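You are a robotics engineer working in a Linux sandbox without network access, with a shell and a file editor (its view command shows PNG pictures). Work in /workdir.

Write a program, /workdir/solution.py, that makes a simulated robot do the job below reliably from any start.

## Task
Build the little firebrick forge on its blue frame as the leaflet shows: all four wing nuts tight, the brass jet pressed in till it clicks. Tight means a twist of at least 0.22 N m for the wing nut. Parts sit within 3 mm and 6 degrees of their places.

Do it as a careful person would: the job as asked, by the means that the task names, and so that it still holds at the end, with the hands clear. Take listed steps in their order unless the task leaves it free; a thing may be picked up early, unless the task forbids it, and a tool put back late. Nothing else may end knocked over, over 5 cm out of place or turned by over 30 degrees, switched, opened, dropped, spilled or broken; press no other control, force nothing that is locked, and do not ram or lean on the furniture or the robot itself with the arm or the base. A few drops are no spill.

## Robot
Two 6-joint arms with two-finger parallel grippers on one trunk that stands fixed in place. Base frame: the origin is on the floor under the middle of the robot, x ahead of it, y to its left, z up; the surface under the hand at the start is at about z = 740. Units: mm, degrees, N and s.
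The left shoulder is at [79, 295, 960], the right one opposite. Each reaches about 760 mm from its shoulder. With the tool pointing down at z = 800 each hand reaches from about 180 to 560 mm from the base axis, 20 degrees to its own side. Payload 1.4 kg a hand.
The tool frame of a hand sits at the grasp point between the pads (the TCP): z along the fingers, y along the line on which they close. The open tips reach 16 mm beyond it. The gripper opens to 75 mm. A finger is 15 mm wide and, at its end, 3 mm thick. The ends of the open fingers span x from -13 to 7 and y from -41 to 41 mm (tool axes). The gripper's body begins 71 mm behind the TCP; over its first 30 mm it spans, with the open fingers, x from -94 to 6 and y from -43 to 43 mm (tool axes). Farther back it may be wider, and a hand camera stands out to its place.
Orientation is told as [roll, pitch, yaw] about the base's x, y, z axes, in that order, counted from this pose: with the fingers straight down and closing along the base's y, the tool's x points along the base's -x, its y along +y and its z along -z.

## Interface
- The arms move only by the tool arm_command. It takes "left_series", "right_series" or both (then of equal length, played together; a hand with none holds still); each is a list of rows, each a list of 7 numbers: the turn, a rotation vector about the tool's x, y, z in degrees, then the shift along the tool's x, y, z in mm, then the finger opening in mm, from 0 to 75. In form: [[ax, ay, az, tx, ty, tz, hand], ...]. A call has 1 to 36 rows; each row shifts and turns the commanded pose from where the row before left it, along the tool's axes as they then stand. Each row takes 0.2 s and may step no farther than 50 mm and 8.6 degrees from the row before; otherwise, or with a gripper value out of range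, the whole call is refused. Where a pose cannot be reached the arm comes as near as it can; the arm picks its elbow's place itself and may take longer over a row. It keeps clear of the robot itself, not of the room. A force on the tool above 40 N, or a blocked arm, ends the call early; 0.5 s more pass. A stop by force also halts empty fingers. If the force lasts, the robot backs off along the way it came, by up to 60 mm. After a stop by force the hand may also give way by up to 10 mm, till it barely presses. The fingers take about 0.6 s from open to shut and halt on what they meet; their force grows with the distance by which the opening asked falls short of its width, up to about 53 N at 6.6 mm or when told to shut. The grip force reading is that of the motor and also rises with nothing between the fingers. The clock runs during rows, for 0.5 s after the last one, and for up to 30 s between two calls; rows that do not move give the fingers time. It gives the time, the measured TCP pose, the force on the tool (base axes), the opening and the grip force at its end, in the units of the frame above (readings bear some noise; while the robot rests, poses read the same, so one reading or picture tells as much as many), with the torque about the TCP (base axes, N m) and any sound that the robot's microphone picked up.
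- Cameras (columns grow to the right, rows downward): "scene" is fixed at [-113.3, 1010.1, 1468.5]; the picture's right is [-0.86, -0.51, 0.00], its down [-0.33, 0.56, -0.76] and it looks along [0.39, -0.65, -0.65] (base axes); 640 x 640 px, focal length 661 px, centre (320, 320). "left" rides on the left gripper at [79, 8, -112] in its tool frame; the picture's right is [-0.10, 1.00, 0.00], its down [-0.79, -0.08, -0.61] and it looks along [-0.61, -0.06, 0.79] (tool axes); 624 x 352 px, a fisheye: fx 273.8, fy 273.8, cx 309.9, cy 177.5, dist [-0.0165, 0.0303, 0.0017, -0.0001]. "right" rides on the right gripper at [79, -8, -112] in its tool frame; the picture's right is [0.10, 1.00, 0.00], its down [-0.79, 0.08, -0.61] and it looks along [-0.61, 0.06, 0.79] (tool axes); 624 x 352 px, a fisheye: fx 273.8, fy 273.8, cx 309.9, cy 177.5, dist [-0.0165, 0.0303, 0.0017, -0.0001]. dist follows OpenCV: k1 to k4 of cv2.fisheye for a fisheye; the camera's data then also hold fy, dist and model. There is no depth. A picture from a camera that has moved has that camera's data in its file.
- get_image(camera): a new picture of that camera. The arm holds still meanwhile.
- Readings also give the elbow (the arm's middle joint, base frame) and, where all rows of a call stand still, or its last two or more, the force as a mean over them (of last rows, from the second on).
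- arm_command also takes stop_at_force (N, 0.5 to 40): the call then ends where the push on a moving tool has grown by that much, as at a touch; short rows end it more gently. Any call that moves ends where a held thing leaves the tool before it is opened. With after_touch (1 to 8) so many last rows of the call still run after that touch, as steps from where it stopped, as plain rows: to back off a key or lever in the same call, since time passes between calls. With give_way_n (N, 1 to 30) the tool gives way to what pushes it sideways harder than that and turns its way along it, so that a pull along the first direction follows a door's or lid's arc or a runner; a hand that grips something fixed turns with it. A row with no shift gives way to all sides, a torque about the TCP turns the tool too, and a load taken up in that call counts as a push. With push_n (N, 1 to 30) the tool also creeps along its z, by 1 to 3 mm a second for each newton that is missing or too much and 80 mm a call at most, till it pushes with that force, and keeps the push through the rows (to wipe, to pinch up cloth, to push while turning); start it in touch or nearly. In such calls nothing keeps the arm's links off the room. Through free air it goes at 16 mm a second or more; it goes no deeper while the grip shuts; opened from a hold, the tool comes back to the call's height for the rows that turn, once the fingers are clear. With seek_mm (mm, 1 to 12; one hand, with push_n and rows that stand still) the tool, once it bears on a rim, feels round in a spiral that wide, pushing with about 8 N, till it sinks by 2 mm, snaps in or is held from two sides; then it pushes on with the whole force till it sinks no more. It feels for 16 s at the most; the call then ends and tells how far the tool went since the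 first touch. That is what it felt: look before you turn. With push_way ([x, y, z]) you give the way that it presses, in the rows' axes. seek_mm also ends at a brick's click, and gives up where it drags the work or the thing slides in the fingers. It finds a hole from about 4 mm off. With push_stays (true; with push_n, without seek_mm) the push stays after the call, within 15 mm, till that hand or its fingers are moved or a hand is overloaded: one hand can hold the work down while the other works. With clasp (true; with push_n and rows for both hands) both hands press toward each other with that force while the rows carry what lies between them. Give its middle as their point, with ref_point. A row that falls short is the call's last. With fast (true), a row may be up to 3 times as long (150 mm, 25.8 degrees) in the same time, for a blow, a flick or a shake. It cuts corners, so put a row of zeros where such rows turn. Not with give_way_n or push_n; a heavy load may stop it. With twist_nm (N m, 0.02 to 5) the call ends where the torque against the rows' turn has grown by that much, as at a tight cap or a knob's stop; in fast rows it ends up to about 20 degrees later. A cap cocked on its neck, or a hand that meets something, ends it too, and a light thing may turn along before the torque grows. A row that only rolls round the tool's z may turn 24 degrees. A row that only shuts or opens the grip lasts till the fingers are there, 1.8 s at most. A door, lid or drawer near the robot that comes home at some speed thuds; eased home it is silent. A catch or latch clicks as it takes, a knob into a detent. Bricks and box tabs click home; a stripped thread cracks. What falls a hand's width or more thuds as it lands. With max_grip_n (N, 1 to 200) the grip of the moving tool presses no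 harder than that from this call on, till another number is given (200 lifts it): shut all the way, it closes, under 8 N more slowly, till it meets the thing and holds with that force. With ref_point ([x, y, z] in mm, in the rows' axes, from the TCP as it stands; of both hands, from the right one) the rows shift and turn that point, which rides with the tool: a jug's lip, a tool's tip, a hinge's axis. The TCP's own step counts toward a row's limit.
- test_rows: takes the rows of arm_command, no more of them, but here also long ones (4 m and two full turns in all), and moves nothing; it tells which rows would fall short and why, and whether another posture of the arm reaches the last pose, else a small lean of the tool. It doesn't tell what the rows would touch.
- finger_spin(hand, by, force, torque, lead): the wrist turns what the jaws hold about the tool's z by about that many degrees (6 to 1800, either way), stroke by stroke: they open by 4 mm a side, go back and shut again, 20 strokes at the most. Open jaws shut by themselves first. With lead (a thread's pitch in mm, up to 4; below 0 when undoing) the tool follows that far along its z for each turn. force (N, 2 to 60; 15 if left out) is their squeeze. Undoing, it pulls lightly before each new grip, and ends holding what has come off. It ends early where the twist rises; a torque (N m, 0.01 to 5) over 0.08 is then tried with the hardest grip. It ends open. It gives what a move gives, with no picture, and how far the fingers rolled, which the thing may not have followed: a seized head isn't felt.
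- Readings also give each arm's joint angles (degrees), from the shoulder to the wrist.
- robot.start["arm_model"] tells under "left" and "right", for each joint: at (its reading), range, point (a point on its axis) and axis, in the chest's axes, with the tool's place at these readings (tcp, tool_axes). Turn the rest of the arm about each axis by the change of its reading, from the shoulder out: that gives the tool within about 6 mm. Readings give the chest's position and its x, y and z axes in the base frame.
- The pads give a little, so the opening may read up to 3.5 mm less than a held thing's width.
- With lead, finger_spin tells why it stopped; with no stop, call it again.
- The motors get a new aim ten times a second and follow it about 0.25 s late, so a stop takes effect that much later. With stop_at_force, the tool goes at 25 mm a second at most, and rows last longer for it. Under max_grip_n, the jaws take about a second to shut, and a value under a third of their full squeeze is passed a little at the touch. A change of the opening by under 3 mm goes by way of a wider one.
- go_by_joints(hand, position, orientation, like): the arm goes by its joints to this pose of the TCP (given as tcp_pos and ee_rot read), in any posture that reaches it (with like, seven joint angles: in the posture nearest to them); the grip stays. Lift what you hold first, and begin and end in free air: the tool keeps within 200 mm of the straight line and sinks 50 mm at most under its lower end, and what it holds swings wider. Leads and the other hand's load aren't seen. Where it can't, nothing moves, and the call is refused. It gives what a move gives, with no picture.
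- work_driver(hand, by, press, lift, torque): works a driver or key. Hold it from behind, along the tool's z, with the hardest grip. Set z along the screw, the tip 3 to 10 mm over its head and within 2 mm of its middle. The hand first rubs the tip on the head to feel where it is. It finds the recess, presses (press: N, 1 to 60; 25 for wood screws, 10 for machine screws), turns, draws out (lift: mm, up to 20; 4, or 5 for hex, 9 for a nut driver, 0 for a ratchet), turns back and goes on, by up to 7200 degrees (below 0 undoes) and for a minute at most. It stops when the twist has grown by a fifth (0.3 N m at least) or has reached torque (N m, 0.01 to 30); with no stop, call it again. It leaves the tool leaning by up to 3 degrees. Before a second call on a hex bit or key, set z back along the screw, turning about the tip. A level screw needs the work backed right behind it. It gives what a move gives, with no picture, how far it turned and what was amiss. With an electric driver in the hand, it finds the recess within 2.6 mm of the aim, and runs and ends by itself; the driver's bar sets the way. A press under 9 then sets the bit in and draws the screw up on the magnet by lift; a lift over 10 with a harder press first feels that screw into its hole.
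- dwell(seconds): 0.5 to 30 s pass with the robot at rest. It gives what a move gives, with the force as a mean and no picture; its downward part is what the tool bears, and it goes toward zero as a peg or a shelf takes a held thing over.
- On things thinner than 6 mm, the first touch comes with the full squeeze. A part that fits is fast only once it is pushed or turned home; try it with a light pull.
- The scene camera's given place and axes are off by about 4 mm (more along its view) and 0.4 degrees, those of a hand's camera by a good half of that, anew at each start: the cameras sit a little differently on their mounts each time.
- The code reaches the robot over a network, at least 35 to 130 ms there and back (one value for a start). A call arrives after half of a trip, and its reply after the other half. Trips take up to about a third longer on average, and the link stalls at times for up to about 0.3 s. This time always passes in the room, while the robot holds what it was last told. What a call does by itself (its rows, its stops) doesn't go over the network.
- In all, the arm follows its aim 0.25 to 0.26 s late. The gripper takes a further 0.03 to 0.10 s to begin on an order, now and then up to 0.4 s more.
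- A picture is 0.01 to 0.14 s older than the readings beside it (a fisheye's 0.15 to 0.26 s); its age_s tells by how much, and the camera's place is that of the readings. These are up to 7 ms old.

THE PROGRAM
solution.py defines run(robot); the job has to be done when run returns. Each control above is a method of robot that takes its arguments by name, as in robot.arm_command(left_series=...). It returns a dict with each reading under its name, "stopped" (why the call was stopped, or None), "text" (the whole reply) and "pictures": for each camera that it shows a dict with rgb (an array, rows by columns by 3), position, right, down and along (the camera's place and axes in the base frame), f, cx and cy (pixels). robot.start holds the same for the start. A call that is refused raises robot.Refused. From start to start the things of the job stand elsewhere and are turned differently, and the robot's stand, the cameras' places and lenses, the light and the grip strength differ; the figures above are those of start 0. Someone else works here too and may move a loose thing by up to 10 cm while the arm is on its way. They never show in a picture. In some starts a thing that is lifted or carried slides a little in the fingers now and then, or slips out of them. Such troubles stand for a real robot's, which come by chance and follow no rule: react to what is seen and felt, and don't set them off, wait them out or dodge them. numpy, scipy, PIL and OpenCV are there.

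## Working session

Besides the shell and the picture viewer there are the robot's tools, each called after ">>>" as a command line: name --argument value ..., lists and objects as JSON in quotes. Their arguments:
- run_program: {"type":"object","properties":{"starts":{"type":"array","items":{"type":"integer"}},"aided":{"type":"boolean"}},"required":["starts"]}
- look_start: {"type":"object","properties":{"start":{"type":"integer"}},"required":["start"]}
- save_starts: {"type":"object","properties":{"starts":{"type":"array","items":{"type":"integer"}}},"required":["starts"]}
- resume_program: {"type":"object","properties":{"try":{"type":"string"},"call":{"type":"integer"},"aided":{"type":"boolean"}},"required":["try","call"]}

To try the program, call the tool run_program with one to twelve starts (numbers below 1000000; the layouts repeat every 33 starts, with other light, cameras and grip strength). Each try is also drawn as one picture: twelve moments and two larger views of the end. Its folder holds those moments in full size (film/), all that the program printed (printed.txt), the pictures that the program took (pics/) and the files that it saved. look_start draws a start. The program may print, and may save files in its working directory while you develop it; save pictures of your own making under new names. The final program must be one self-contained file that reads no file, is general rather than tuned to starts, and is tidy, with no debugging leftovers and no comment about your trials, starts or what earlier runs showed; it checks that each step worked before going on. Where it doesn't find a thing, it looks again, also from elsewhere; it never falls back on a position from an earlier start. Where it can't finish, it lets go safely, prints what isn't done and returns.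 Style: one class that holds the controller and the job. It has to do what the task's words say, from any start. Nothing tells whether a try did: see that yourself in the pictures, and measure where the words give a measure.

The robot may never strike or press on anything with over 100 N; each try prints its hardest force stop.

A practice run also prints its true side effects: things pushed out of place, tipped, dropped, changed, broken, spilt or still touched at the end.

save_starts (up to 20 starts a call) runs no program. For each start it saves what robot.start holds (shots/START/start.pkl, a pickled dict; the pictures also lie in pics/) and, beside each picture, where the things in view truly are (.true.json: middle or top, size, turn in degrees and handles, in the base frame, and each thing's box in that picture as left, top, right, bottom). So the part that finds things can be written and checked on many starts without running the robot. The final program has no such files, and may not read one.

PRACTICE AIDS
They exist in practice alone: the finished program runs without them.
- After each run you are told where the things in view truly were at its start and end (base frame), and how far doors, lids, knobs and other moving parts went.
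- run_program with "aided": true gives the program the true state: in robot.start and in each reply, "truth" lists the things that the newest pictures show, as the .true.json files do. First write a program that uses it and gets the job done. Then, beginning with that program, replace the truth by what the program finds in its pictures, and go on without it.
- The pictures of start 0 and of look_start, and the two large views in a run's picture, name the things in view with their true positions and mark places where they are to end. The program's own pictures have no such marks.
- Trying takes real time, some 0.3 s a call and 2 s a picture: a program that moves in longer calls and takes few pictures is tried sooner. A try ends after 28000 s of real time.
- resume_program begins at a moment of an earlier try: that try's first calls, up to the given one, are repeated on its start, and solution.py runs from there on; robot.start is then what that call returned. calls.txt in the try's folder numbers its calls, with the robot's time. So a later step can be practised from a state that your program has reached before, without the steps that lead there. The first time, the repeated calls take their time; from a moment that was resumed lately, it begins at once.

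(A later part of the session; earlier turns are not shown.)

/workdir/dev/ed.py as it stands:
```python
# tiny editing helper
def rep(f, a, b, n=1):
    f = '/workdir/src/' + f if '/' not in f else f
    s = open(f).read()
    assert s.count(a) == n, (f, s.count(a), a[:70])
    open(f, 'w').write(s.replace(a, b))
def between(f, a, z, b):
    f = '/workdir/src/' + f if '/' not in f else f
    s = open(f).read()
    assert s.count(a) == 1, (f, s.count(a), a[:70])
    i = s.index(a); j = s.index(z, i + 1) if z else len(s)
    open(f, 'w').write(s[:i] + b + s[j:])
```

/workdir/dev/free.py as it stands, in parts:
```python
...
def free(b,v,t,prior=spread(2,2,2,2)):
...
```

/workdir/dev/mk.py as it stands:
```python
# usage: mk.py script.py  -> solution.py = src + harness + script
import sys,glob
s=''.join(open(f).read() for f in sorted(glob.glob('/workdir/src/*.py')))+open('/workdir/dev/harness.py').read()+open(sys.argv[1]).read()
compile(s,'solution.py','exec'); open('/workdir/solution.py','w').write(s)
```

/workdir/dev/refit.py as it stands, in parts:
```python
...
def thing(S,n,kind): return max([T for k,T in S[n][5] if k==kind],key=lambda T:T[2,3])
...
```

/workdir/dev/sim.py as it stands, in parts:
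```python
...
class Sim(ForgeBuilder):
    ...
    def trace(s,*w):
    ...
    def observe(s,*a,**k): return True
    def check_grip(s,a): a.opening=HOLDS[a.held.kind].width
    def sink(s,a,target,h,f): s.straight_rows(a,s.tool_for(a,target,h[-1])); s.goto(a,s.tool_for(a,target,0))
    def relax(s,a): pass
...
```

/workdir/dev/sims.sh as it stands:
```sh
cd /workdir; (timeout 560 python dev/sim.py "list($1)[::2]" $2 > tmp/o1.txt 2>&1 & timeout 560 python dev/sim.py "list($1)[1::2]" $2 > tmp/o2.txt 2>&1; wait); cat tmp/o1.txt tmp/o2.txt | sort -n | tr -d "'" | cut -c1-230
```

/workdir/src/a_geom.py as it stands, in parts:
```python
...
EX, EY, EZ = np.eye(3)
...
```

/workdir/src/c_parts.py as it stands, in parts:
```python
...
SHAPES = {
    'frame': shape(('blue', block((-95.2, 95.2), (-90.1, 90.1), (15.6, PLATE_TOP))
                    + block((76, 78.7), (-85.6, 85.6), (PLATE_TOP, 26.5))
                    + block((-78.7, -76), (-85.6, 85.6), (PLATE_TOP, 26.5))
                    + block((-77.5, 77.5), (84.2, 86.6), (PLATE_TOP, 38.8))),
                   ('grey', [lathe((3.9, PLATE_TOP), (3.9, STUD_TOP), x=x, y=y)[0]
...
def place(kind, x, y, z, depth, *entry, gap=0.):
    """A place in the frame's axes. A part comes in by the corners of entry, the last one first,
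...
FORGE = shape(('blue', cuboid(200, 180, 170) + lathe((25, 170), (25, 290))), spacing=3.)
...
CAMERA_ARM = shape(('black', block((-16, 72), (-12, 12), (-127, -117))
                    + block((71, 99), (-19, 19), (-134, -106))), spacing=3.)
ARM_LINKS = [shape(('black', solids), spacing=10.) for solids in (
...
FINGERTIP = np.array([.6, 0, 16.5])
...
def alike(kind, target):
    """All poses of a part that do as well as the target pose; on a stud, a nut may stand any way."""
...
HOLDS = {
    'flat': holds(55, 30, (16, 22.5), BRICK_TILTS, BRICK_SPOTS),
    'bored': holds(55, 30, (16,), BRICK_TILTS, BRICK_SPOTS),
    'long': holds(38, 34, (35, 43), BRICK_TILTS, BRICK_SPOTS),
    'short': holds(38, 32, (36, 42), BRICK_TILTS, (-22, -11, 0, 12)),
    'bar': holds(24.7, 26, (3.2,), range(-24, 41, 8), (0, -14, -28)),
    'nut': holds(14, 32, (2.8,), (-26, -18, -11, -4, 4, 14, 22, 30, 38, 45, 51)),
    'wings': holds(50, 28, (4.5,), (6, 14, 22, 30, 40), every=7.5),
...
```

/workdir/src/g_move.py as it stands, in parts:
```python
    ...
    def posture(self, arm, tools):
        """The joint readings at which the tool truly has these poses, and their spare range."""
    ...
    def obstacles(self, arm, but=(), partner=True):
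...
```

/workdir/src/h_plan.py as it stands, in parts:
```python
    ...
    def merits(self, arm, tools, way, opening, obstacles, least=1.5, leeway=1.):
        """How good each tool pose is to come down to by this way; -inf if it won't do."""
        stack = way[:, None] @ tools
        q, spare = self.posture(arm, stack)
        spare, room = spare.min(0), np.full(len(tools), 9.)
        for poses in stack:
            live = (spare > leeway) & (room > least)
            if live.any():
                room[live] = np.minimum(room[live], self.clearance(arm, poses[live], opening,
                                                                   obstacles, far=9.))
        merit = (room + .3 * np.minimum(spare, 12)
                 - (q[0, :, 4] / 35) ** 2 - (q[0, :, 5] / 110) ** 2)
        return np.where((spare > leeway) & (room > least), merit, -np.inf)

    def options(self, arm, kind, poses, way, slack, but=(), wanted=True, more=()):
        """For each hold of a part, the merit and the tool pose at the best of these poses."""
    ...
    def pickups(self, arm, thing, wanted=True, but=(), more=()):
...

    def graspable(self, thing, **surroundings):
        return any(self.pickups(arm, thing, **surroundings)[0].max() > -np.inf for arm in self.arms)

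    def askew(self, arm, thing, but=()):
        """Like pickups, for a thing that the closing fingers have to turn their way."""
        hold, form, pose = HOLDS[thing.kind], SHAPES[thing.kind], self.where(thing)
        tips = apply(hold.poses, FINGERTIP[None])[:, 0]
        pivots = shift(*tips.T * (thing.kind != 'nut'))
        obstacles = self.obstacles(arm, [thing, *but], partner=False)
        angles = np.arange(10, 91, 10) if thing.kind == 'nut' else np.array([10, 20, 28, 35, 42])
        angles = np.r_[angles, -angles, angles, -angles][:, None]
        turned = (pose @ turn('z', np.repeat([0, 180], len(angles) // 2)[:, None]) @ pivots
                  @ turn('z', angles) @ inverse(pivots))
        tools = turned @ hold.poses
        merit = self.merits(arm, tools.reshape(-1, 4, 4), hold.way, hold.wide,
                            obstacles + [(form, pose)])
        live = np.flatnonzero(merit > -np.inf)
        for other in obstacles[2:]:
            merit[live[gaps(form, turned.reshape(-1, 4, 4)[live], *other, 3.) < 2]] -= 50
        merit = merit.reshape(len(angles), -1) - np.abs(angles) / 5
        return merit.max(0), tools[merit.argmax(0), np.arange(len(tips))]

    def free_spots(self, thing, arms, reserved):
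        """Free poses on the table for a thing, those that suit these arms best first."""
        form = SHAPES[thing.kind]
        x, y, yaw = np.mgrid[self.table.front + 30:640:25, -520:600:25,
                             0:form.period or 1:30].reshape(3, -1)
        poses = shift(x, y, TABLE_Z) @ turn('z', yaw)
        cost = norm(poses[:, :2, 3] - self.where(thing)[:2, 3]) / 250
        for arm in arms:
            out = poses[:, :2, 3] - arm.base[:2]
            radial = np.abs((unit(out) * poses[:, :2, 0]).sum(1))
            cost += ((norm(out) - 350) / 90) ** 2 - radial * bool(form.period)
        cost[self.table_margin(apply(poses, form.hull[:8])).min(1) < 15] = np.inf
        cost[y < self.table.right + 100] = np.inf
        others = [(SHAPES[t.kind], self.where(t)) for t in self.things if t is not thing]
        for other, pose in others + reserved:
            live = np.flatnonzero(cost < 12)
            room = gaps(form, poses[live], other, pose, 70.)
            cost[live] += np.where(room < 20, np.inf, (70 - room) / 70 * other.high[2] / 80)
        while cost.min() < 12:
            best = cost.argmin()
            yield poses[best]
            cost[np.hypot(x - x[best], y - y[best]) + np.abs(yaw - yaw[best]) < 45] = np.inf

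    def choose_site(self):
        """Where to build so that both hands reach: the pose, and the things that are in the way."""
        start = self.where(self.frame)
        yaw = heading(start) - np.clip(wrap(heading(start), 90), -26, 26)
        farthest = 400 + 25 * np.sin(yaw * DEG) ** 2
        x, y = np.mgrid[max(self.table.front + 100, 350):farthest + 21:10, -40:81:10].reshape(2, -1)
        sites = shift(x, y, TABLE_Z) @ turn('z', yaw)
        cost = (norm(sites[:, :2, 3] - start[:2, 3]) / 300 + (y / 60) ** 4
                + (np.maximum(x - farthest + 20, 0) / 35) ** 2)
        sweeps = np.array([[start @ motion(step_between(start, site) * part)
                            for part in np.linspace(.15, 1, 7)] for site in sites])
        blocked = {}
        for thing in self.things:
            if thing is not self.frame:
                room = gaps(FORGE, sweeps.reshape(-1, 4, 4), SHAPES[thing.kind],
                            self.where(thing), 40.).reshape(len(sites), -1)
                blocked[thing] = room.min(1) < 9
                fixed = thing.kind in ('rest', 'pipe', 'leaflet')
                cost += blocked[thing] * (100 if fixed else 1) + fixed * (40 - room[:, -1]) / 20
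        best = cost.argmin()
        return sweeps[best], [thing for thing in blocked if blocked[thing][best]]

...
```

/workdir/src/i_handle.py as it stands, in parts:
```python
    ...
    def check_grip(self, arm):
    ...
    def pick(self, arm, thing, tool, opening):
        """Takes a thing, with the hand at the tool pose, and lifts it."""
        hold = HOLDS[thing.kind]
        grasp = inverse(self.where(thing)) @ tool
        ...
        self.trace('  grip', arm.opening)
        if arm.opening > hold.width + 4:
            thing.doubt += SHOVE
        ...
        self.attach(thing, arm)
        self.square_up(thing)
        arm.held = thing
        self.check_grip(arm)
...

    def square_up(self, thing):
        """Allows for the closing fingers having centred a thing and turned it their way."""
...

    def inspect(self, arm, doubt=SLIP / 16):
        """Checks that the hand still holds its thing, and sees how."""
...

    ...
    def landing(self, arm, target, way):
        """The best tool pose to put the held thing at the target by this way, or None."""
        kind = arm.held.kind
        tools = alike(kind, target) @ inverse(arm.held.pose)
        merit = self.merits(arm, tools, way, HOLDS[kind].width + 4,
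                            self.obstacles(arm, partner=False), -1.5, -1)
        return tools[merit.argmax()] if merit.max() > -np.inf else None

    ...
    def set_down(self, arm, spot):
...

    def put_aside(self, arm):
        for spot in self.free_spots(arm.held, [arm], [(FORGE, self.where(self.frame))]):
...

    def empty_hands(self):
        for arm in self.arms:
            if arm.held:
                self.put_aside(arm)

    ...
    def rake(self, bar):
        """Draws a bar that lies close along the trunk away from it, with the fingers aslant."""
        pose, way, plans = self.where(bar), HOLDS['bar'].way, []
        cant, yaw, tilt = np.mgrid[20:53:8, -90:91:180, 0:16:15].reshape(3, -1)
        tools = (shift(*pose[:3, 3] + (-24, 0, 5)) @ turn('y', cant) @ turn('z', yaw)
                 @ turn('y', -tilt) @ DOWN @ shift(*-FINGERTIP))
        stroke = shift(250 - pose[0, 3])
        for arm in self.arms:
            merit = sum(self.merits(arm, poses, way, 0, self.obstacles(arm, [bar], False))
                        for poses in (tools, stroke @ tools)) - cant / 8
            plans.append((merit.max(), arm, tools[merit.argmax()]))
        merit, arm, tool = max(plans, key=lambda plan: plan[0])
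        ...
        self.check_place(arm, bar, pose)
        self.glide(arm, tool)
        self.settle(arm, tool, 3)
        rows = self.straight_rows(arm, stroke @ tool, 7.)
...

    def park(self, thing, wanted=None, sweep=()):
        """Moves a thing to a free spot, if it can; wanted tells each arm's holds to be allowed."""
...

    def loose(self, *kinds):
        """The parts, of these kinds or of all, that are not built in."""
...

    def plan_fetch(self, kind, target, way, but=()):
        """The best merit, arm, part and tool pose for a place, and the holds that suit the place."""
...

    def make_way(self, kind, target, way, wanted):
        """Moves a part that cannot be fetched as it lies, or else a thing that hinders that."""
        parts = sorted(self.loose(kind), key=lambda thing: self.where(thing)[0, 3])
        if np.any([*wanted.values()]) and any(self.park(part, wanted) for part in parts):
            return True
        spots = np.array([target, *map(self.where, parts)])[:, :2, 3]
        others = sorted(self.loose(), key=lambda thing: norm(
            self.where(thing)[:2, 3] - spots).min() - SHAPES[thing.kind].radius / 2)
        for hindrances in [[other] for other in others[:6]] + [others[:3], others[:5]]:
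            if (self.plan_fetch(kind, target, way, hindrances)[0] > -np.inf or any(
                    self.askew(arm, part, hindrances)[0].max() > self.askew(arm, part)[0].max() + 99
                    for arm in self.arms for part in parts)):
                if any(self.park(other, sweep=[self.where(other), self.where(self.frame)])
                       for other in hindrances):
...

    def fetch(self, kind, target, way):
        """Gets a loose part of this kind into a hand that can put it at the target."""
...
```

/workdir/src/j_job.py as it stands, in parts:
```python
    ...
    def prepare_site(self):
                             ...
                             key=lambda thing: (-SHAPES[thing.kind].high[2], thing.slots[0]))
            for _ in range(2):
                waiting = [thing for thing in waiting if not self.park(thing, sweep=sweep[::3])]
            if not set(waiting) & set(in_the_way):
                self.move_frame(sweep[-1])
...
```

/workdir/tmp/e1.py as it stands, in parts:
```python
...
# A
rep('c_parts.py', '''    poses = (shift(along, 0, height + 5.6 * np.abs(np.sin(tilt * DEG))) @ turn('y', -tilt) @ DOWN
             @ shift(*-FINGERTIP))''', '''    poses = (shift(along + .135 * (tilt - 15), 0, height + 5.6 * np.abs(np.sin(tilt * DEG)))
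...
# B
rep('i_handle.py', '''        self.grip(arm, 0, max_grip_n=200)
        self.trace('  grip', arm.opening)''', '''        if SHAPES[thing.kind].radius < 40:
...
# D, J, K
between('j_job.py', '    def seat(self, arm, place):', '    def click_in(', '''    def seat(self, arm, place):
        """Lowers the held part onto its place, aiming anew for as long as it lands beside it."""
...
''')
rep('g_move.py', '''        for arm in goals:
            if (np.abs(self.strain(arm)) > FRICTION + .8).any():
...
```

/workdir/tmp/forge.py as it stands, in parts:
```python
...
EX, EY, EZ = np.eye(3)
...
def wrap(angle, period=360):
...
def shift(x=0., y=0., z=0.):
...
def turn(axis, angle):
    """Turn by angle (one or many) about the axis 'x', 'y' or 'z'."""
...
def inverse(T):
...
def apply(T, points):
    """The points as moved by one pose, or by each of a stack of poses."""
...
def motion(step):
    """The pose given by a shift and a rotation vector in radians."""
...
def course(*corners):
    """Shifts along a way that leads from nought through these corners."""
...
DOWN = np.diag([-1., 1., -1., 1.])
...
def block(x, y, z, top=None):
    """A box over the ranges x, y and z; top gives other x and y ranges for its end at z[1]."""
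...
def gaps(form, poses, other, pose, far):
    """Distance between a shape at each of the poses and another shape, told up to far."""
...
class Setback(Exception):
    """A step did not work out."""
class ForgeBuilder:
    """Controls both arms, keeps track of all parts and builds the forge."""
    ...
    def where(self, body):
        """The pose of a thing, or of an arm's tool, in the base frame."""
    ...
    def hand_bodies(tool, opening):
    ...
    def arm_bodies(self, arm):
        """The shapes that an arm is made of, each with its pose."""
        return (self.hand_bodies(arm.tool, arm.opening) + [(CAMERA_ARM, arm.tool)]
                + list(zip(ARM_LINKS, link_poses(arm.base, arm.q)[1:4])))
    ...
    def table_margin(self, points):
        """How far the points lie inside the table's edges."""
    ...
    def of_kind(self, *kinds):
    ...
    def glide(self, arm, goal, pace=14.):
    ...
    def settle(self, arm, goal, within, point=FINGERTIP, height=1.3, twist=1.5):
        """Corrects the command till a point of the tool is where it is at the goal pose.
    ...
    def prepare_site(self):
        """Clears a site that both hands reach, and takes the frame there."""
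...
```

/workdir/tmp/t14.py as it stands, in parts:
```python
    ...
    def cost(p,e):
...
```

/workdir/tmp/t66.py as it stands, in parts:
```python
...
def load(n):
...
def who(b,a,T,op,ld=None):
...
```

View /workdir/tmp/m.png

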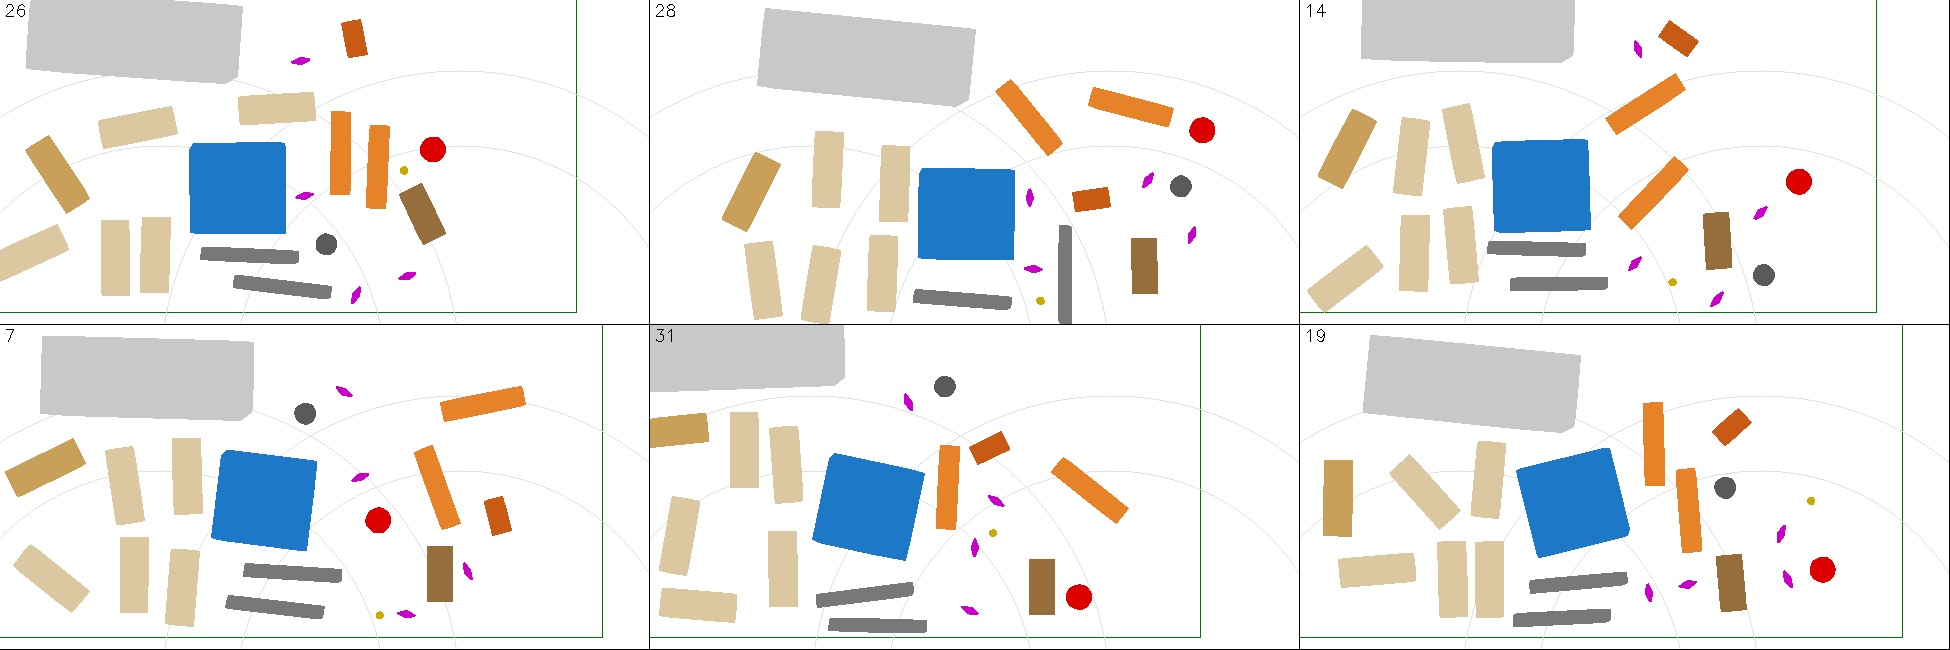

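```bash
cd /workdir && python - <<'E'
import sys; sys.path.insert(0,'dev')
from ed import *
rep('c_parts.py',"38, 45, 51))","38, 45, 50, 53.5))")
rep('c_parts.py',"block((71, 99), (-19, 19), (-134, -106))","block((72, 97), (-19, 19), (-133, -109))")
between('h_plan.py','''        stack = way[:, None] @ tools
''','''            live = (spare''','''        stack = way[:, None] @ tools
        q, spare = self.posture(arm, stack)
        spare, room = spare.min(0), np.full(len(tools), 9.)
        for poses in [*stack, shift(z=30) @ stack[-1], shift(z=60) @ stack[-1]]:
''')
between('h_plan.py','''    def graspable''','''    def askew''','''    def graspable(self, thing, **surroundings):
        return any(self.pickups(arm, thing, **surroundings)[0].max() > -np.inf for arm in self.arms)

    def touching(self, bodies, but=None):
        """The loose parts that come near any of these shapes at their poses."""
        return [thing for thing in self.loose() if thing is not but and any(
            gaps(form, pose[None], SHAPES[thing.kind], self.where(thing), 6.)[0] < 5
            for form, pose in bodies)]

''')
rep('h_plan.py',"        x, y = np.mgrid[max(self.table.front + 100, 350):farthest + 21:10, -40:81:10].reshape(2, -1)",
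'''        nearest = 400 if any(map(self.by_the_trunk, self.things)) else max(self.table.front + 100, 350)
        x, y = np.mgrid[nearest:farthest + 21:10, -40:81:10].reshape(2, -1)''')
rep('h_plan.py',"    def choose_site",'''    def by_the_trunk(self, thing):
        """Whether the thing is a bar that lies so close along the trunk that it must be raked."""
        pose = self.where(thing)
        return (thing.kind == 'bar' and pose[0, 3] < 240 and abs(pose[0, 0]) < .7
                and not self.graspable(thing, but=self.things))

    def choose_site''')
rep('g_move.py','''        return (self.hand_bodies(arm.tool, arm.opening)''','''XX''',0)
rep('i_handle.py',"        if arm.opening > hold.width + 4:","        if arm.opening > (40 if opening == HOLDS['nut'].wide else hold.width + 4):")
between('i_handle.py','''    def square_up''','''    def inspect''','''    def square_up(self, thing, opening):
        """Allows for the closing fingers having centred a thing and turned it their way."""
        pose, pad = thing.pose, shift(*FINGERTIP)
        spin = np.cross(pose[:3, 2], pose[:3, 2] * (1, 0, 1))
        if thing.kind == 'nut':
            slant = wrap(np.degrees(np.arctan2(pose[1, 0], pose[1, 1])), 180)
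            pose = pose @ turn('z', np.clip(slant, 20 - 2.4 * max(opening, 9), 2.4 * max(opening, 9) - 20) - slant)
        elif SHAPES[thing.kind].period:
            spin = np.arcsin(np.cross(pose[:3, 1], EY)) * np.sign(pose[1, 1])
        pose = pad @ motion(np.r_[0, 0, 0, spin]) @ inverse(pad) @ pose
        thing.pose = shift(y=-apply(pose, SHAPES[thing.kind].centre)[1]) @ pose

''')
rep('i_handle.py',"self.square_up(thing)","self.square_up(thing, arm.opening)")
rep('i_handle.py',"way, HOLDS[kind].width + 4,\n                            self.obstacles(arm, partner=False), -1.5, -1)","way, arm.opening + 4,\n                            self.obstacles(arm, partner=False), -1.5, -1)")
rep('i_handle.py','''        kind = arm.held.kind
        tools = alike(kind, target)''','''        tools = alike(arm.held.kind, target)''')
between('i_handle.py','''    def put_aside''','''    def empty_hands''','''    def put_aside(self, arm, *chosen, reserved=()):
        """Sets the held thing down at the chosen spot, or else at any that is free."""
        for spot in itertools.chain(chosen, self.free_spots(arm.held, [arm], reserved)):
            if self.landing(arm, spot, course(25 * EZ)) is not None:
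                return self.set_down(arm, spot)
        raise Setback(f'no room to put the {arm.held.kind} down')

''')
rep('h_plan.py',"for other, pose in others + reserved:","for other, pose in [*others, *reserved, (FORGE, self.where(self.frame))]:")
rep('i_handle.py','''        stroke = shift(250 - pose[0, 3])
''','''        stroke = shift(250 - pose[0, 3])
        room = [(SHAPES['bar'], shift(more) @ stroke @ pose) for more in (-25, 0, 25)]
        for other in self.touching(room, bar):
            self.park(other, room, alone=True)
''')
between('i_handle.py','''    def park''','''    def loose''','''    def park(self, thing, reserved=(), wanted=None, alone=False):
        """Moves a thing to a free spot, if it can; wanted tells each arm's holds to be allowed.

        Unless it is to be moved alone, what keeps the hands off it is moved first.
        """
        hold = HOLDS[thing.kind]
        if not alone and self.by_the_trunk(thing):
            self.rake(thing)
        wanted = wanted or dict.fromkeys(self.arms, hold.merits > -2)
        for search, opening in ((self.pickups, hold.width + 14), (self.askew, hold.wide)):
            found = {arm: search(arm, thing) for arm in self.arms}
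            for arm in sorted(self.arms, key=lambda arm: -(found[arm][0] + hold.merits).max()):
                merit, tools = found[arm]
                if merit.max() == -np.inf:
                    continue
                taker = arm if wanted[arm].any() else self.other(arm)
                for spot in itertools.islice(self.free_spots(thing, {arm, taker}, reserved), 24):
                    poses = alike(thing.kind, spot)
                    total = merit + hold.merits + self.options(
                        arm, thing.kind, poses, hold.way, 14, [thing], merit > -np.inf)[0]
                    if total.max() > -np.inf and -np.inf < self.options(
                            taker, thing.kind, poses, hold.way, 20, [thing], wanted[taker],
                            [body for body in reserved if body[0] is FORGE][-1:])[0].max():
                        self.trace('PARK', thing.kind, spot[:2, 3], total.max())
                        self.pick(arm, thing, tools[total.argmax()], opening)
                        self.put_aside(arm, spot, reserved=reserved)
                        return True
        return not alone and self.free_up(thing, reserved) and self.park(thing, reserved, wanted, True)

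    def free_up(self, thing, reserved):
        """Parks what is in the way of the best hold on a thing. Tells whether anything was moved."""
        hold, movable = HOLDS[thing.kind], set(self.loose()) - set(self.of_kind('pipe'))
        plans = [((merit + hold.merits).max(), arm, tools[(merit + hold.merits).argmax()])
                 for arm in self.arms for merit, tools in (self.pickups(arm, thing, but=movable),
                                                           self.askew(arm, thing, movable))]
        merit, arm, tool = max(plans, key=lambda plan: plan[0])
        return merit > -np.inf and self.clear(hold.way @ tool, hold.wide, thing, reserved)

    def clear(self, tools, opening, but, reserved=()):
        """Parks what a hand would touch at these poses. Tells whether anything was moved."""
        room = [body for tool in tools
                for body in [*self.hand_bodies(tool, opening), (CAMERA_ARM, tool)]]
        return any([self.park(other, [*room, *reserved], alone=True)
                    for other in self.touching(room, but) if other.kind != 'pipe'])

''')
between('i_handle.py','''    def make_way''','''    def fetch''','''    def make_way(self, kind, target, way, wanted):
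        """Moves a part that cannot be fetched as it lies, or else what hinders the hand at its place."""
        parts = sorted(self.loose(kind), key=lambda thing: self.where(thing)[0, 3])
        if np.any([*wanted.values()]) and any(self.park(part, wanted=wanted) for part in parts):
            return True
        hold = HOLDS[kind]
        merit, _, part, tool, _ = self.plan_fetch(kind, target, way, self.loose())
        if merit == -np.inf:
            return False
        there = way[:, None] @ alike(kind, target) @ inverse(self.where(part)) @ tool
        return self.clear([*hold.way @ tool, *there.reshape(-1, 4, 4)], hold.width + 14, part)

''')
between('j_job.py','''            for _ in range(2):
                waiting''','''            if not set(waiting)''','''            room = [(FORGE, pose) for pose in sweep[::3]]
            for alone in (True, False):
                waiting = [thing for thing in waiting if not self.park(thing, room, alone=alone)]
''')
rep('dev/sim.py',"    def check_grip(s,a): a.opening=HOLDS[a.held.kind].width","    def check_grip(s,a): a.opening=HOLDS[a.held.kind].width\n    def square_up(s,t,o): ForgeBuilder.square_up(s,t,HOLDS[t.kind].width)")
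E
sh dev/sims.sh '[6,7,14,19,26,28,31,5]'
```

```text
5 [441.  28.] 90 19 ok parks [long, short, bell, bar, nut] turn [25/14, 25/14, 25/14, 21/22, 19/30, 21/22] push [46, 1, 37, 1, 37, 10, 10, 10, 10] 30s
6 [413.  -3.] -90 19 ok parks [bar] turn [23/22, 25/14, 23/22, 25/14, 25/14, 25/14] push [28, 28, 1, 46, 19, 10, 10, 10, 10] 28s
7 [433.  27.] -90 19 ok parks [bar, long, nut, nut] turn [21/30, 21/22, 21/30, 25/14, 25/14, 25/14] push [28, 37, 1, 37, 1, 10, 10, 10, 10] 31s
14 [421.  19.] -90 19 ok parks [long, long, nut, short, nut] turn [21/22, 23/22, 21/22, 25/14, 25/14, 25/14] push [28, 46, 10, 28, 1, 10, 10, 10, 10] 30s
19 [446.  74.] 104 0 no free way @[prepare_site, park, put_aside, set_down, bring, reach, travel] BRING [255. 580. 740.] [54.9  55.8  79.99 62.7  -1.71  2.96] parks [nut, bar] turn [] push [] 3s
26 [440.  19.] -90 19 ok parks [long, nut, nut, short] turn [19/30, 21/22, 19/30, 25/14, 25/14, 25/14] push [28, 46, 1, 37, 1, 10, 10, 10, 10] 29s
28 [402. -11.] -90 10 no way to bring a bar to its place @[build, fit, fetch] RAKE [201.54  -4.14] left -inf tilt 20 [-63.06  45.79  96.95  45.49 -1 parks [flat, nut, [201.54, [201.54, [201.54, bar, [201.54] turn [] push [28, 10, 
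31 [404.  58.] -90 10 no way to bring a bar to its place @[build, fit, fetch] RAKE [199.81 165.56] left -inf tilt 20 [-44.89  27.78 132.96  34.35 -1 parks [long, short, nut, nut, nut, bar, [199.81, bar, [199.81, bored, [199.81] tu
```

```bash
cd /workdir && python - <<'E'
import sys; sys.path.insert(0,'dev')
from ed import *
rep('h_plan.py',"        cost[self.table_margin(apply(poses, form.hull[:8])).min(1) < 15] = np.inf\n",
"        corners = apply(poses, form.hull[:8])\n        cost[(self.table_margin(corners).min(1) < 15) | (corners[..., 0].min(1) < 195)] = np.inf\n")
rep('i_handle.py',"pose, way, plans = self.where(bar), HOLDS['bar'].way, []","pose, way, plans = self.where(bar), course(16 * EZ, 24 * EX + 40 * EZ), []")
rep('i_handle.py','''        self.glide(arm, tool)
        self.settle(arm, tool, 3)''','''        self.glide(arm, shift(z=16) @ tool)
        self.glide(arm, tool)
        self.settle(arm, tool, 3)''')
E
grep -n "hull" src/b_shapes.py | head; sed -n 105,110p src/a_geom.py; sh dev/sims.sh '[19,28,31,0]'
```

```text
65:                  hull=thinned(np.vstack([beads(path, spacing)[:, :3] for path in wires]),
164:            distance(other.solids, apply(between[near], form.hull)).min(1),
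165:            distance(form.solids, apply(inverse(between[near]), other.hull)).min(1))
def course(*corners):
    """Shifts along a way that leads from nought through these corners."""
    corners = shift(*np.transpose([(0, 0, 0), *corners]))
    return np.vstack([corners[:1], *(line(A, B, 14.) for A, B in zip(corners, corners[1:]))])


0 [420.  19.] -90 19 ok parks [long, long, jet, nut, short, nut] turn [19/30, 21/22, 19/30, 25/14, 25/14, 25/14] push [28, 37, 1, 28, 1, 10, 10, 10, 10] 40s
19 [446.  74.] 104 0 no free way @[prepare_site, park, put_aside, set_down, bring, reach, travel] BRING [255. 580. 740.] [54.9  55.8  79.99 62.7  -1.71  2.96] parks [nut, bar] turn [] push [] 3s
28 [402. -11.] -90 10 no way to bring a bar to its place @[build, fit, fetch] RAKE [201.54  -4.14] left -inf tilt 20 [-63.06  45.79  96.95  45.49 -1 parks [flat, nut, [201.54, [201.54, [201.54, bar, [201.54] turn [] push [28, 10, 
31 [404.  58.] -90 19 ok parks [long, short, nut, nut, nut, bar, [199.81, bar, bar, bored] turn [21/30, 25/14, 21/30, 25/14, 25/14, 25/14] push [28, 28, 10, 10, 1, 10, 10, 10, 10] 46s
```

```bash
cd /workdir && sed -n 40,84p src/b_shapes.py; cat > tmp/t67.py <<'E'
import sys; sys.path.insert(0,'/workdir/tmp')
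from t66 import *
print(SHAPES['bar'].hull[:8])
b=load(19); print('\n'.join(b.log[-6:])); a=b.arms[0]
print('now',a.q,who(b,a,a.tool,a.opening,(SHAPES['bar'],a.held.pose)))
b=load(28); bar=b.loose('bar')[0]; pose=b.where(bar)
for a in b.arms:
  for cant in (20,28,36,44):
    for yaw in (-90,90):
      T=shift(*pose[:3, 3] + (-24, 0, 5)) @ turn('y', cant) @ turn('z', yaw)@ turn('y', -0) @ DOWN @ shift(*-FINGERTIP)
      print(a.hand,cant,yaw,b.posture(a,T)[0],b.posture(a,shift(48)@T)[1].round(),[(k,float(v)) for k,v in who(b,a,T,0)],[(k,float(v)) for k,v in who(b,a,shift(48)@T,0)])
E
python tmp/t67.py
```

```text
    out = []
    for a, b in zip(path[:-1], path[1:]):
        n = max(int(norm(b - a) / spacing), 1)
        out.append(np.c_[a + (np.arange(n)[:, None] + .5) / n * (b - a),
                         np.tile((b - a) / n, (n, 1))])
    return np.vstack(out)


def shape(*pieces, marks=(), outline=None, spacing=1., **facts):
    """Pieces are (colour, solids); marks are further edges; outline replaces the solids' edges."""
    solids = np.array([solid for _, part in pieces for solid in part], float)
    colours = np.array([list(COLOURS).index(colour) for colour, part in pieces for _ in part])
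    paths = [(colours[0], np.array(path, float)) for path in (outline or marks)]
    if not outline:
        paths += [(c, path) for c, solid in zip(colours, solids) for path in creases(solid)]
    paths = {path.tobytes(): (c, beads(path, spacing)) for c, path in paths}.values()
    edges = np.vstack([np.c_[found, np.full(len(found), c)] for c, found in paths])
    corners = [np.vstack(creases(solid)) for solid in solids]
    middles = np.array([(c.min(0) + c.max(0)) / 2 for c in corners])
    low, high = np.vstack(corners).min(0), np.vstack(corners).max(0)
    wires = [path for solid in solids for path in creases(solid)]
    wires += [path for solid in solids if solid[0] for path in np.stack(creases(solid), 1)[::5]]
    return Record(solids=solids, colours=colours, edges=edges, middles=middles, low=low, high=high,
                  radii=np.array([norm(c - m).max() for c, m in zip(corners, middles)]),
                  centre=(low + high) / 2, radius=norm(high - low) / 2,
                  hull=thinned(np.vstack([beads(path, spacing)[:, :3] for path in wires]),
                               5 * spacing), **facts)


def thinned(points, spacing):
    """Some of the points, the outermost first, so that none is farther than spacing from them."""
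    gap = norm(points - points.mean(0)) + 1e4
    chosen = []
    while gap.max() > spacing:
        chosen.append(points[gap.argmax()])
        gap = np.minimum(gap, norm(points - chosen[-1]))
    return np.array(chosen)


def section(solids, z):
    """Middle and half sizes of the solids at the heights z."""
    part = np.clip((z - solids[..., 1]) / (solids[..., 2] - solids[..., 1]), 0, 1)[..., None]
    cut = solids[..., 3:7] + part * (solids[..., 7:] - solids[..., 3:7])
    return cut[..., :2], cut[..., 2:]

[[ 97.3   12.35   0.83]
 [-97.3  -12.35   9.17]
 [  1.51 -12.35   0.  ]
 [-48.27  12.35   0.  ]
 [ 52.8  -12.35  10.  ]
 [ 28.66  12.35   0.  ]
 [-16.59  12.35  10.  ]
 [-79.95  12.35   0.  ]]
  released 30.0
PARK bar [255. 580.] -46.1
PICK bar left [218.59  98.   760.45] tilt 16 [ 4.19 -0.    4.74] [-48.83  43.05 106.19  49.75  -1.47   1.  ]
  grip 0.0
  inhand [0. 0. 0.] [0. 0. 0.]
BRING [255. 580. 740.] [54.9  55.8  79.99 62.7  -1.71  2.96]
now [-48.76  38.09 105.24  54.74  -1.47   0.93] [('trunk', np.float64(-9.8))]
left 20 -90 [-63.06  45.79  96.95  45.49 -19.22 -29.91] 29.0 [('trunk', -16.9), ('slab', 4.8), ('flat', 7.5), ('long', 18.7), ('bar', 4.0)] [('slab', 4.8), ('frame', -23.5), ('flat', -17.5), ('bored', 6.4), ('long', 11.7), ('bar', 9.3)]
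left 20 90 [-55.73  34.41 119.35  36.72 -17.86 142.53] -21.0 [('trunk', -16.9), ('slab', 4.8), ('flat', -6.0), ('bar', 4.8)] [('slab', 4.8), ('arm', 13.2), ('arm', 12.4), ('frame', 19.2), ('flat', -22.1), ('bored', -4.1), ('long', 8.0), ('long', 11.9), ('bar', 8.9)]
left 28 -90 [-60.12  50.53  90.95  52.24 -25.48 -34.59] 21.0 [('trunk', -4.3), ('slab', 4.7), ('frame', 1.2), ('flat', -16.2), ('long', -2.5), ('bar', 2.9)] [('slab', 4.7), ('frame', -44.6), ('flat', -14.9), ('flat', 11.9), ('bored', -16.1), ('long', -6.8), ('long', 14.8), ('bar', 9.5)]
left 28 90 [-52.38  39.67 113.4   43.85 -23.26 137.33] -17.0 [('trunk', -4.3), ('slab', 4.7), ('flat', -26.6), ('bored', 17.4), ('long', 17.9), ('long', -0.7), ('bar', 3.2)] [('slab', 4.7), ('arm', 13.4), ('arm', -6.9), ('frame', 1.8), ('flat', -14.7), ('flat', 12.0), ('flat', 20.0), ('bored', -24.7), ('long', -1.2), ('long', -6.5), ('bar', 9.5)]
left 36 -90 [-57.54  56.2   83.94  60.09 -31.18 -39.76] 12.0 [('trunk', 8.3), ('slab', 4.6), ('frame', -20.5), ('flat', -35.9), ('bored', 9.5), ('long', -21.2), ('bar', 1.3)] [('slab', 4.6), ('arm', 16.3), ('arm', 19.4), ('frame', -30.9), ('flat', -28.2), ('flat', -0.6), ('flat', 7.9), ('bored', -35.8), ('long', -17.2), ('long', 0.5), ('bar', 9.5), ('bar', 10.4)]
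left 36 90 [-49.53  45.69 106.79  51.74 -27.98 131.88] -12.0 [('trunk', 8.3), ('slab', 4.6), ('flat', -42.9), ('bored', -7.0), ('long', 1.0), ('long', -17.4), ('bar', 1.5)] [('slab', 4.6), ('arm', -17.4), ('arm', 17.9), ('frame', -13.1), ('flat', 19.8), ('flat', -28.2), ('flat', -0.5), ('flat', -7.6), ('bored', -42.5), ('long', -5.9), ('long', -18.4), ('short', 18.5), ('bar', 9.6), ('bar', 1.9)]
left 44 -90 [-55.33  62.82  75.73  69.21 -36.27 -45.51] 1.0 [('trunk', 12.7), ('slab', 4.5), ('frame', -39.1), ('flat', 2.1), ('flat', -23.9), ('flat', 2.3), ('bored', -9.6), ('long', -39.8), ('long', 16.0), ('bar', -0.3)] [('slab', 4.5), ('arm', 3.1), ('arm', 3.1), ('frame', -14.4), ('flat', -1.1), ('flat', -27.4), ('flat', 2.2), ('flat', -11.3), ('flat', -10.1), ('bored', -18.7), ('long', -32.3), ('long', -11.1), ('bar', 9.7), ('bar', -11.6)]
left 44 90 [-47.14  52.38  99.54  60.4  -32.01 126.15] -7.0 [('trunk', 12.7), ('slab', 4.5), ('arm', 15.1), ('frame', 2.5), ('flat', -2.1), ('flat', -23.7), ('flat', -3.0), ('flat', 9.6), ('bored', -30.4), ('long', -7.8), ('long', -33.4), ('bar', -0.1), ('bar', 18.5)] [('slab', 4.5), ('arm', 12.3), ('arm', -9.7), ('arm', 5.2), ('frame', -22.5), ('flat', -5.3), ('flat', -26.5), ('flat', 2.1), ('flat', -11.6), ('flat', -27.3), ('bored', -18.6), ('long', -11.3), ('long', -28.0), ('short', -7.5), ('bar', 9.7), ('bar', -20.4)]
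right 20 -90 [  55.15   33.58  120.64   36.9    16.26 -141.49] -21.0 [('trunk', -16.9), ('slab', 4.8), ('flat', -7.4), ('bar', 4.0)] [('slab', 4.8), ('flat', -22.1), ('bored', -5.5), ('long', 11.7), ('long', 5.6), ('bar', 9.3)]
right 20 90 [62.71 44.73 98.66 45.36 17.7  30.72] 30.0 [('trunk', -16.9), ('slab', 4.8), ('flat', 13.2), ('bar', 4.8)] [('slab', 4.8), ('frame', -17.2), ('flat', -15.2), ('bored', 13.1), ('long', 11.9), ('bar', 8.9)]
right 28 -90 [  51.8    38.93  114.66   44.07   21.56 -136.23] -16.0 [('trunk', -4.3), ('slab', 4.7), ('flat', -26.0), ('bored', 16.4), ('long', 5.0), ('long', 7.6), ('bar', 2.9)] [('slab', 4.7), ('frame', 8.0), ('flat', -14.9), ('flat', 11.9), ('flat', 19.1), ('bored', -26.0), ('long', -1.4), ('long', -7.2), ('bar', 9.5)]
right 28 90 [59.76 49.52 92.68 52.15 23.9  35.47] 22.0 [('trunk', -4.3), ('slab', 4.7), ('frame', 7.0), ('flat', -9.9), ('long', 0.6), ('bar', 3.2)] [('slab', 4.7), ('frame', -38.7), ('flat', -14.7), ('flat', 12.0), ('bored', -8.8), ('long', 12.9), ('long', -3.0), ('bar', 9.5)]
right 36 -90 [  48.95   45.03  108.03   51.99   26.16 -130.74] -11.0 [('trunk', 8.3), ('slab', 4.6), ('frame', 13.1), ('flat', -44.0), ('bored', -8.6), ('long', -13.6), ('long', -9.3), ('bar', 1.3)] [('slab', 4.6), ('frame', -6.9), ('flat', 19.4), ('flat', -28.2), ('flat', -0.6), ('flat', -8.2), ('bored', -43.6), ('long', -17.2), ('long', -11.6), ('short', 17.8), ('bar', 9.5), ('bar', 0.8)]
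right 36 90 [57.17 55.22 85.72 60.02 29.53 40.71] 12.0 [('trunk', 8.3), ('slab', 4.6), ('frame', -14.3), ('flat', -30.2), ('bored', 16.1), ('long', -16.2), ('bar', 1.5)] [('slab', 4.6), ('frame', -40.3), ('flat', -28.2), ('flat', -0.5), ('flat', 15.5), ('bored', -27.9), ('long', -5.9), ('long', -18.4), ('bar', 9.6), ('bar', 13.3)]
right 44 -90 [  46.57   51.78  100.8    60.65   30.09 -125.  ] -6.0 [('trunk', 12.7), ('slab', 4.5), ('frame', 4.6), ('flat', -3.0), ('flat', -23.9), ('flat', -3.4), ('flat', 8.4), ('bored', -30.4), ('long', -26.7), ('long', -13.6), ('bar', -0.3), ('bar', 17.2)] [('slab', 4.5), ('frame', -11.8), ('flat', -5.7), ('flat', -27.4), ('flat', 1.9), ('flat', -11.3), ('flat', -28.7), ('bored', -18.7), ('long', -32.3), ('long', -11.1), ('short', -7.4), ('bar', 9.7), ('bar', -24.6)]
right 44 90 [54.96 61.85 77.62 69.12 34.54 46.52] 2.0 [('trunk', 12.7), ('slab', 4.5), ('frame', -32.5), ('flat', 4.2), ('flat', -23.7), ('flat', 4.2), ('bored', -2.5), ('long', -33.2), ('bar', -0.1)] [('slab', 4.5), ('frame', -19.0), ('flat', -1.3), ('flat', -26.5), ('flat', 3.3), ('flat', -11.6), ('flat', -2.1), ('bored', -18.6), ('long', -11.3), ('long', -28.0), ('bar', 9.7), ('bar', -5.3)]
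```

```bash
cd /workdir && python - <<'E'
import sys; sys.path.insert(0,'dev')
from ed import *
between('i_handle.py','''        cant, yaw, tilt = np.mgrid''','''        for arm in self.arms:
            merit = sum''','''        cant, yaw, tilt, along = np.mgrid[20:41:4, -90:91:180, 0:16:15, -22:23:22].reshape(4, -1)
        tools = (shift(*pose[:3, 3] + (-24, 0, 5)) @ shift(*np.outer(pose[:3, 0], along))
                 @ turn('y', cant) @ turn('z', yaw) @ turn('y', -tilt) @ DOWN @ shift(*-FINGERTIP))
        stroke = shift(244 - pose[0, 3])
        room = [(SHAPES['bar'], shift(more) @ stroke @ pose) for more in (-20, 0, 20)]
        for other in self.touching(room, bar):
            if self.where(other)[0, 3] > pose[0, 3]:
                self.park(other, room, alone=True)
''')
rep('i_handle.py',"- cant / 8\n","- cant / 8 - np.abs(along) / 8\n")
rep('i_handle.py',"        if not alone and self.by_the_trunk(thing):","        if self.by_the_trunk(thing):")
rep('i_handle.py','''                if merit.max() == -np.inf:
                    continue
                taker''','''                merit[merit < (-30 if alone else -999)] = -np.inf
                if merit.max() == -np.inf:
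                    continue
                taker''')
E
sh dev/sims.sh '[19,28,31,0]'
```

```text
0 [420.  19.] -90 19 ok parks [long, long, jet, nut, short, nut] turn [19/30, 21/22, 19/30, 25/14, 25/14, 25/14] push [28, 37, 1, 28, 1, 10, 10, 10, 10] 38s
19 [409.  38.] 90 19 ok parks [nut, bar, [215.19, bar, bar, bar] turn [25/14, 25/14, 25/14, 23/14, 21/22, 23/14] push [37, 19, 46, 1, 28, 10, 10, 10, 10] 33s
28 [402. -11.] -90 10 no way to bring a bar to its place @[build, fit, fetch] RAKE [201.54  -4.14] left -inf tilt 20 [-64.66  48.95  90.66  48.1  -1 parks [flat, nut, [201.54, [201.54, [201.54, [201.54, bar, [201.54] turn [] push 
31 [404.  58.] -90 19 ok parks [long, short, nut, nut, nut, bar, [199.81, bar, bar, bored] turn [21/30, 25/14, 21/30, 25/14, 25/14, 25/14] push [28, 28, 10, 10, 1, 10, 10, 10, 10] 39s
```

```bash
cd /workdir && cat > tmp/t67.py <<'E'
import sys; sys.path.insert(0,'/workdir/tmp')
from t66 import *
b=Sim(28); b.prepare_site(); bar=min(b.loose('bar'),key=lambda t:b.where(t)[0,3]); pose=b.where(bar)
for a,yaw in zip(b.arms,(-90,90)):
  for cant in (28,32):
   for tilt in (0,20,):
    for al in (-25,25):
      T=shift(*pose[:3, 3] + (-24, al, 5)) @ turn('y', cant) @ turn('z', yaw)@ turn('y', -tilt) @ DOWN @ shift(*-FINGERTIP)
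      f=lambda T:[(k,float(v)) for k,v in who(b,a,T,0) if v<3]
      print(a.hand,cant,tilt,al,b.posture(a,shift(42,0,40)@T)[1].round(),f(T),f(shift(z=16)@T),f(shift(24,0,40)@T),'|',f(shift(42)@T),f(shift(66,0,40)@T))
E
python tmp/t67.py
```

```text
left 28 0 -25 13.0 [('trunk', -4.3), ('bar', 1.0)] [('trunk', -4.3)] [('arm', -9.8), ('frame', -4.4)] | [('frame', -24.3)] [('arm', -14.6), ('frame', -9.2)]
left 28 0 25 19.0 [('trunk', -4.3), ('frame', -0.2)] [('trunk', -4.3)] [('frame', -0.7)] | [('frame', -22.8), ('bar', 2.2)] [('arm', -12.7), ('arm', -9.8), ('arm', 1.7), ('frame', -13.4)]
left 28 20 -25 37.0 [('trunk', -7.1), ('bar', 1.9)] [('trunk', -7.1)] [] | [('frame', -12.6)] [('arm', -6.4), ('arm', -3.1), ('frame', 2.9)]
left 28 20 25 42.0 [('trunk', -7.1)] [('trunk', -7.1)] [] | [('bar', 1.7)] []
left 32 0 -25 9.0 [('trunk', 2.0), ('bar', 0.4)] [('trunk', 2.0)] [('arm', -1.9), ('frame', -14.8)] | [('frame', -34.2)] [('arm', -9.2), ('frame', -15.2)]
left 32 0 25 15.0 [('trunk', 2.0), ('frame', -8.4)] [('trunk', 2.0), ('frame', -3.2)] [('frame', -7.7)] | [('frame', -28.1), ('bar', 2.5)] [('arm', -20.0), ('arm', -20.2), ('frame', -6.9)]
left 32 20 -25 35.0 [('trunk', -1.3), ('bar', 1.2)] [('trunk', -1.3)] [('frame', 0.1)] | [('arm', -1.1), ('arm', -0.6), ('frame', -14.7)] [('arm', -18.8), ('arm', -14.5), ('frame', -1.1)]
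left 32 20 25 37.0 [('trunk', -1.3)] [('trunk', -1.3)] [] | [('frame', -4.1), ('bar', 1.6)] [('frame', 1.6)]
right 28 0 -25 19.0 [('trunk', -4.3), ('arm', -7.6), ('arm', -11.9), ('arm', -14.3), ('frame', -8.9), ('bar', 1.7)] [('trunk', -4.3), ('arm', -17.0), ('arm', -11.4), ('arm', -21.3), ('frame', -5.3)] [('arm', -32.7), ('arm', -22.7), ('arm', -24.4), ('frame', -10.1)] | [('arm', -25.3), ('arm', -32.1), ('arm', -34.0), ('frame', -32.5)] [('arm', -38.5), ('arm', -37.8), ('arm', -40.9), ('arm', -0.4), ('arm', -4.4), ('frame', -18.1)]
right 28 0 25 13.0 [('trunk', -4.3), ('arm', -7.4), ('arm', 1.2)] [('trunk', -4.3), ('arm', -7.4), ('arm', 2.4), ('arm', 1.2), ('arm', -5.8)] [('arm', -28.9), ('arm', -22.1), ('arm', -20.0), ('arm', -17.2), ('arm', -1.0), ('arm', -11.8), ('frame', -1.4)] | [('arm', -38.7), ('arm', -22.3), ('arm', -35.4), ('arm', 2.6), ('frame', -17.7), ('bar', 1.8)] [('arm', -44.6), ('arm', -24.7), ('arm', -28.4), ('arm', -19.2), ('arm', -1.2), ('arm', -19.0), ('frame', -5.3)]
right 28 20 -25 41.0 [('trunk', -7.1), ('arm', -3.0), ('arm', -2.7), ('bar', 0.7)] [('trunk', -7.1), ('arm', -5.1), ('arm', -2.4)] [('arm', -19.0), ('arm', -16.7)] | [('arm', -6.1), ('arm', -19.3)] [('arm', -36.5), ('arm', -36.8)]
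right 28 20 25 37.0 [('trunk', -7.1), ('arm', -23.3), ('arm', -34.6), ('frame', 2.7)] [('trunk', -7.1), ('arm', -36.9), ('arm', -36.6)] [('arm', -11.1), ('arm', -43.9), ('arm', -8.1)] | [('arm', -17.0), ('arm', -4.2), ('arm', -13.1), ('frame', -19.4), ('bar', 2.2)] [('arm', -22.6), ('arm', -16.2), ('arm', -18.5), ('frame', 1.9)]
right 32 0 -25 15.0 [('trunk', 2.0), ('arm', -11.2), ('arm', -19.7), ('arm', -19.8), ('frame', -18.4), ('bar', 1.0)] [('trunk', 2.0), ('arm', -20.2), ('arm', -19.0), ('arm', -26.0), ('frame', -13.1)] [('arm', -36.3), ('arm', -28.6), ('arm', -37.3), ('frame', -17.6)] | [('arm', -28.6), ('arm', -38.5), ('arm', -36.0), ('frame', -36.8)] [('arm', -43.0), ('arm', -11.9), ('arm', -10.0), ('arm', -0.1), ('arm', -5.3), ('frame', -8.8)]
right 32 0 25 9.0 [('trunk', 2.0), ('arm', -15.8), ('arm', -6.0), ('arm', -8.5), ('arm', 2.0)] [('trunk', 2.0), ('arm', -17.4), ('arm', -8.7), ('arm', -8.5), ('arm', -7.4)] [('arm', -38.4), ('arm', -16.6), ('arm', -12.3), ('arm', -15.2), ('arm', -2.3), ('frame', -11.4)] | [('arm', -43.7), ('arm', -28.8), ('arm', -43.3), ('frame', -9.8), ('bar', 2.2)] [('arm', -41.8), ('arm', -11.0), ('arm', -25.9), ('arm', -17.5), ('arm', 1.4), ('arm', -17.4), ('frame', -9.0)]
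right 32 20 -25 37.0 [('trunk', -1.3), ('arm', -3.7), ('arm', -13.2), ('bar', 0.2)] [('trunk', -1.3), ('arm', -15.6), ('arm', -14.3)] [('arm', -26.2), ('arm', -25.2)] | [('arm', -22.1), ('frame', 2.3)] [('arm', -8.6), ('arm', -10.4), ('frame', 2.7)]
right 32 20 25 35.0 [('trunk', -1.3), ('arm', -13.4), ('arm', -37.2), ('frame', -1.7)] [('trunk', -1.3), ('arm', -29.4), ('arm', -42.4), ('frame', -1.4)] [('arm', -13.0), ('arm', -1.0), ('arm', -12.2), ('frame', -6.2)] | [('arm', -11.2), ('arm', -13.7), ('arm', -18.2), ('frame', -23.8), ('bar', 2.4)] [('arm', -30.9), ('arm', -24.8), ('arm', -31.9), ('frame', -6.3)]
```

```bash
cd /workdir && python - <<'E'
import sys; sys.path.insert(0,'dev')
from ed import *
rep('i_handle.py',"np.mgrid[20:41:4, -90:91:180, 0:16:15, -22:23:22]","np.mgrid[20:42:3, -90:91:180, 0:37:12, -36:37:18]")
rep('i_handle.py',"(-24, 0, 5))","(-24, 0, 6))")
E
sh dev/sims.sh '[28,31]'; python dev/mk.py dev/x_full.py; cat > dev/tr.py <<'E'
# tr.py RUN [step]: true places of built things in the frame's axes (aided runs)
import sys; sys.path.insert(0,'/workdir/dev')
from lib import *
def records(f):
    with open(f,'rb') as h:
        while True:
            try: yield pickle.load(h)
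            except EOFError: return
def inframe(L):
    fr=[t for t in L if t['name']=='forge frame']
    if not fr: return None
    F=inverse(shift(*fr[0]['centre'][:2],740)@turn('z',fr[0]['yaw'])); o=[]
    for t in L:
        c=t.get('centre')
        if c is None or t is fr[0]: continue
        p=apply(F,np.array(c,float))
        if abs(p[0])<100 and abs(p[1])<100 and p[2]>25: o.append((round(p[2]),t['name'].split()[0 if 'brick' in t['name'] else 1],round(p[0]),round(p[1]),round(wrap(t['yaw']-fr[0]['yaw'],180)),t.get('tilt')))
    return fr[0]['centre'][:2],fr[0]['yaw'],sorted(o)
if __name__=='__main__':
    R=[r for r in records(f'/workdir/runs/{sys.argv[1]}/truth.pkl')]
    want=eval(sys.argv[2]) if len(sys.argv)>2 else [R[-1][0]]
    for w in want:
        for n,t,L in R:
            r=n>=w and inframe(L)
            if r: print(n,round(t),r[0],r[1],' '.join('%s(%d,%d,%d;%d%s)'%(k,x,y,z,a,'' if not ti else ' T%d'%ti) for z,k,x,y,a,ti in r[2])); break
E
python dev/tr.py 046_start28
```

```text
28 [402. -11.] -90 19 ok parks [flat, nut, [201.54, [201.54, [201.54, bar, jet] turn [25/14, 25/14, 25/14, 25/14, 25/14, 25/14] push [28, 10, 1, 37, 19, 10, 10, 10, 10] 33s
31 [404.  58.] -90 19 ok parks [long, short, nut, nut, nut, bar, [199.81, bar, bar, bored] turn [21/30, 25/14, 21/30, 25/14, 25/14, 25/14] push [28, 28, 10, 10, 1, 10, 10, 10, 10] 38s
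2 4 [374.0, -13.0] -91.0 
```

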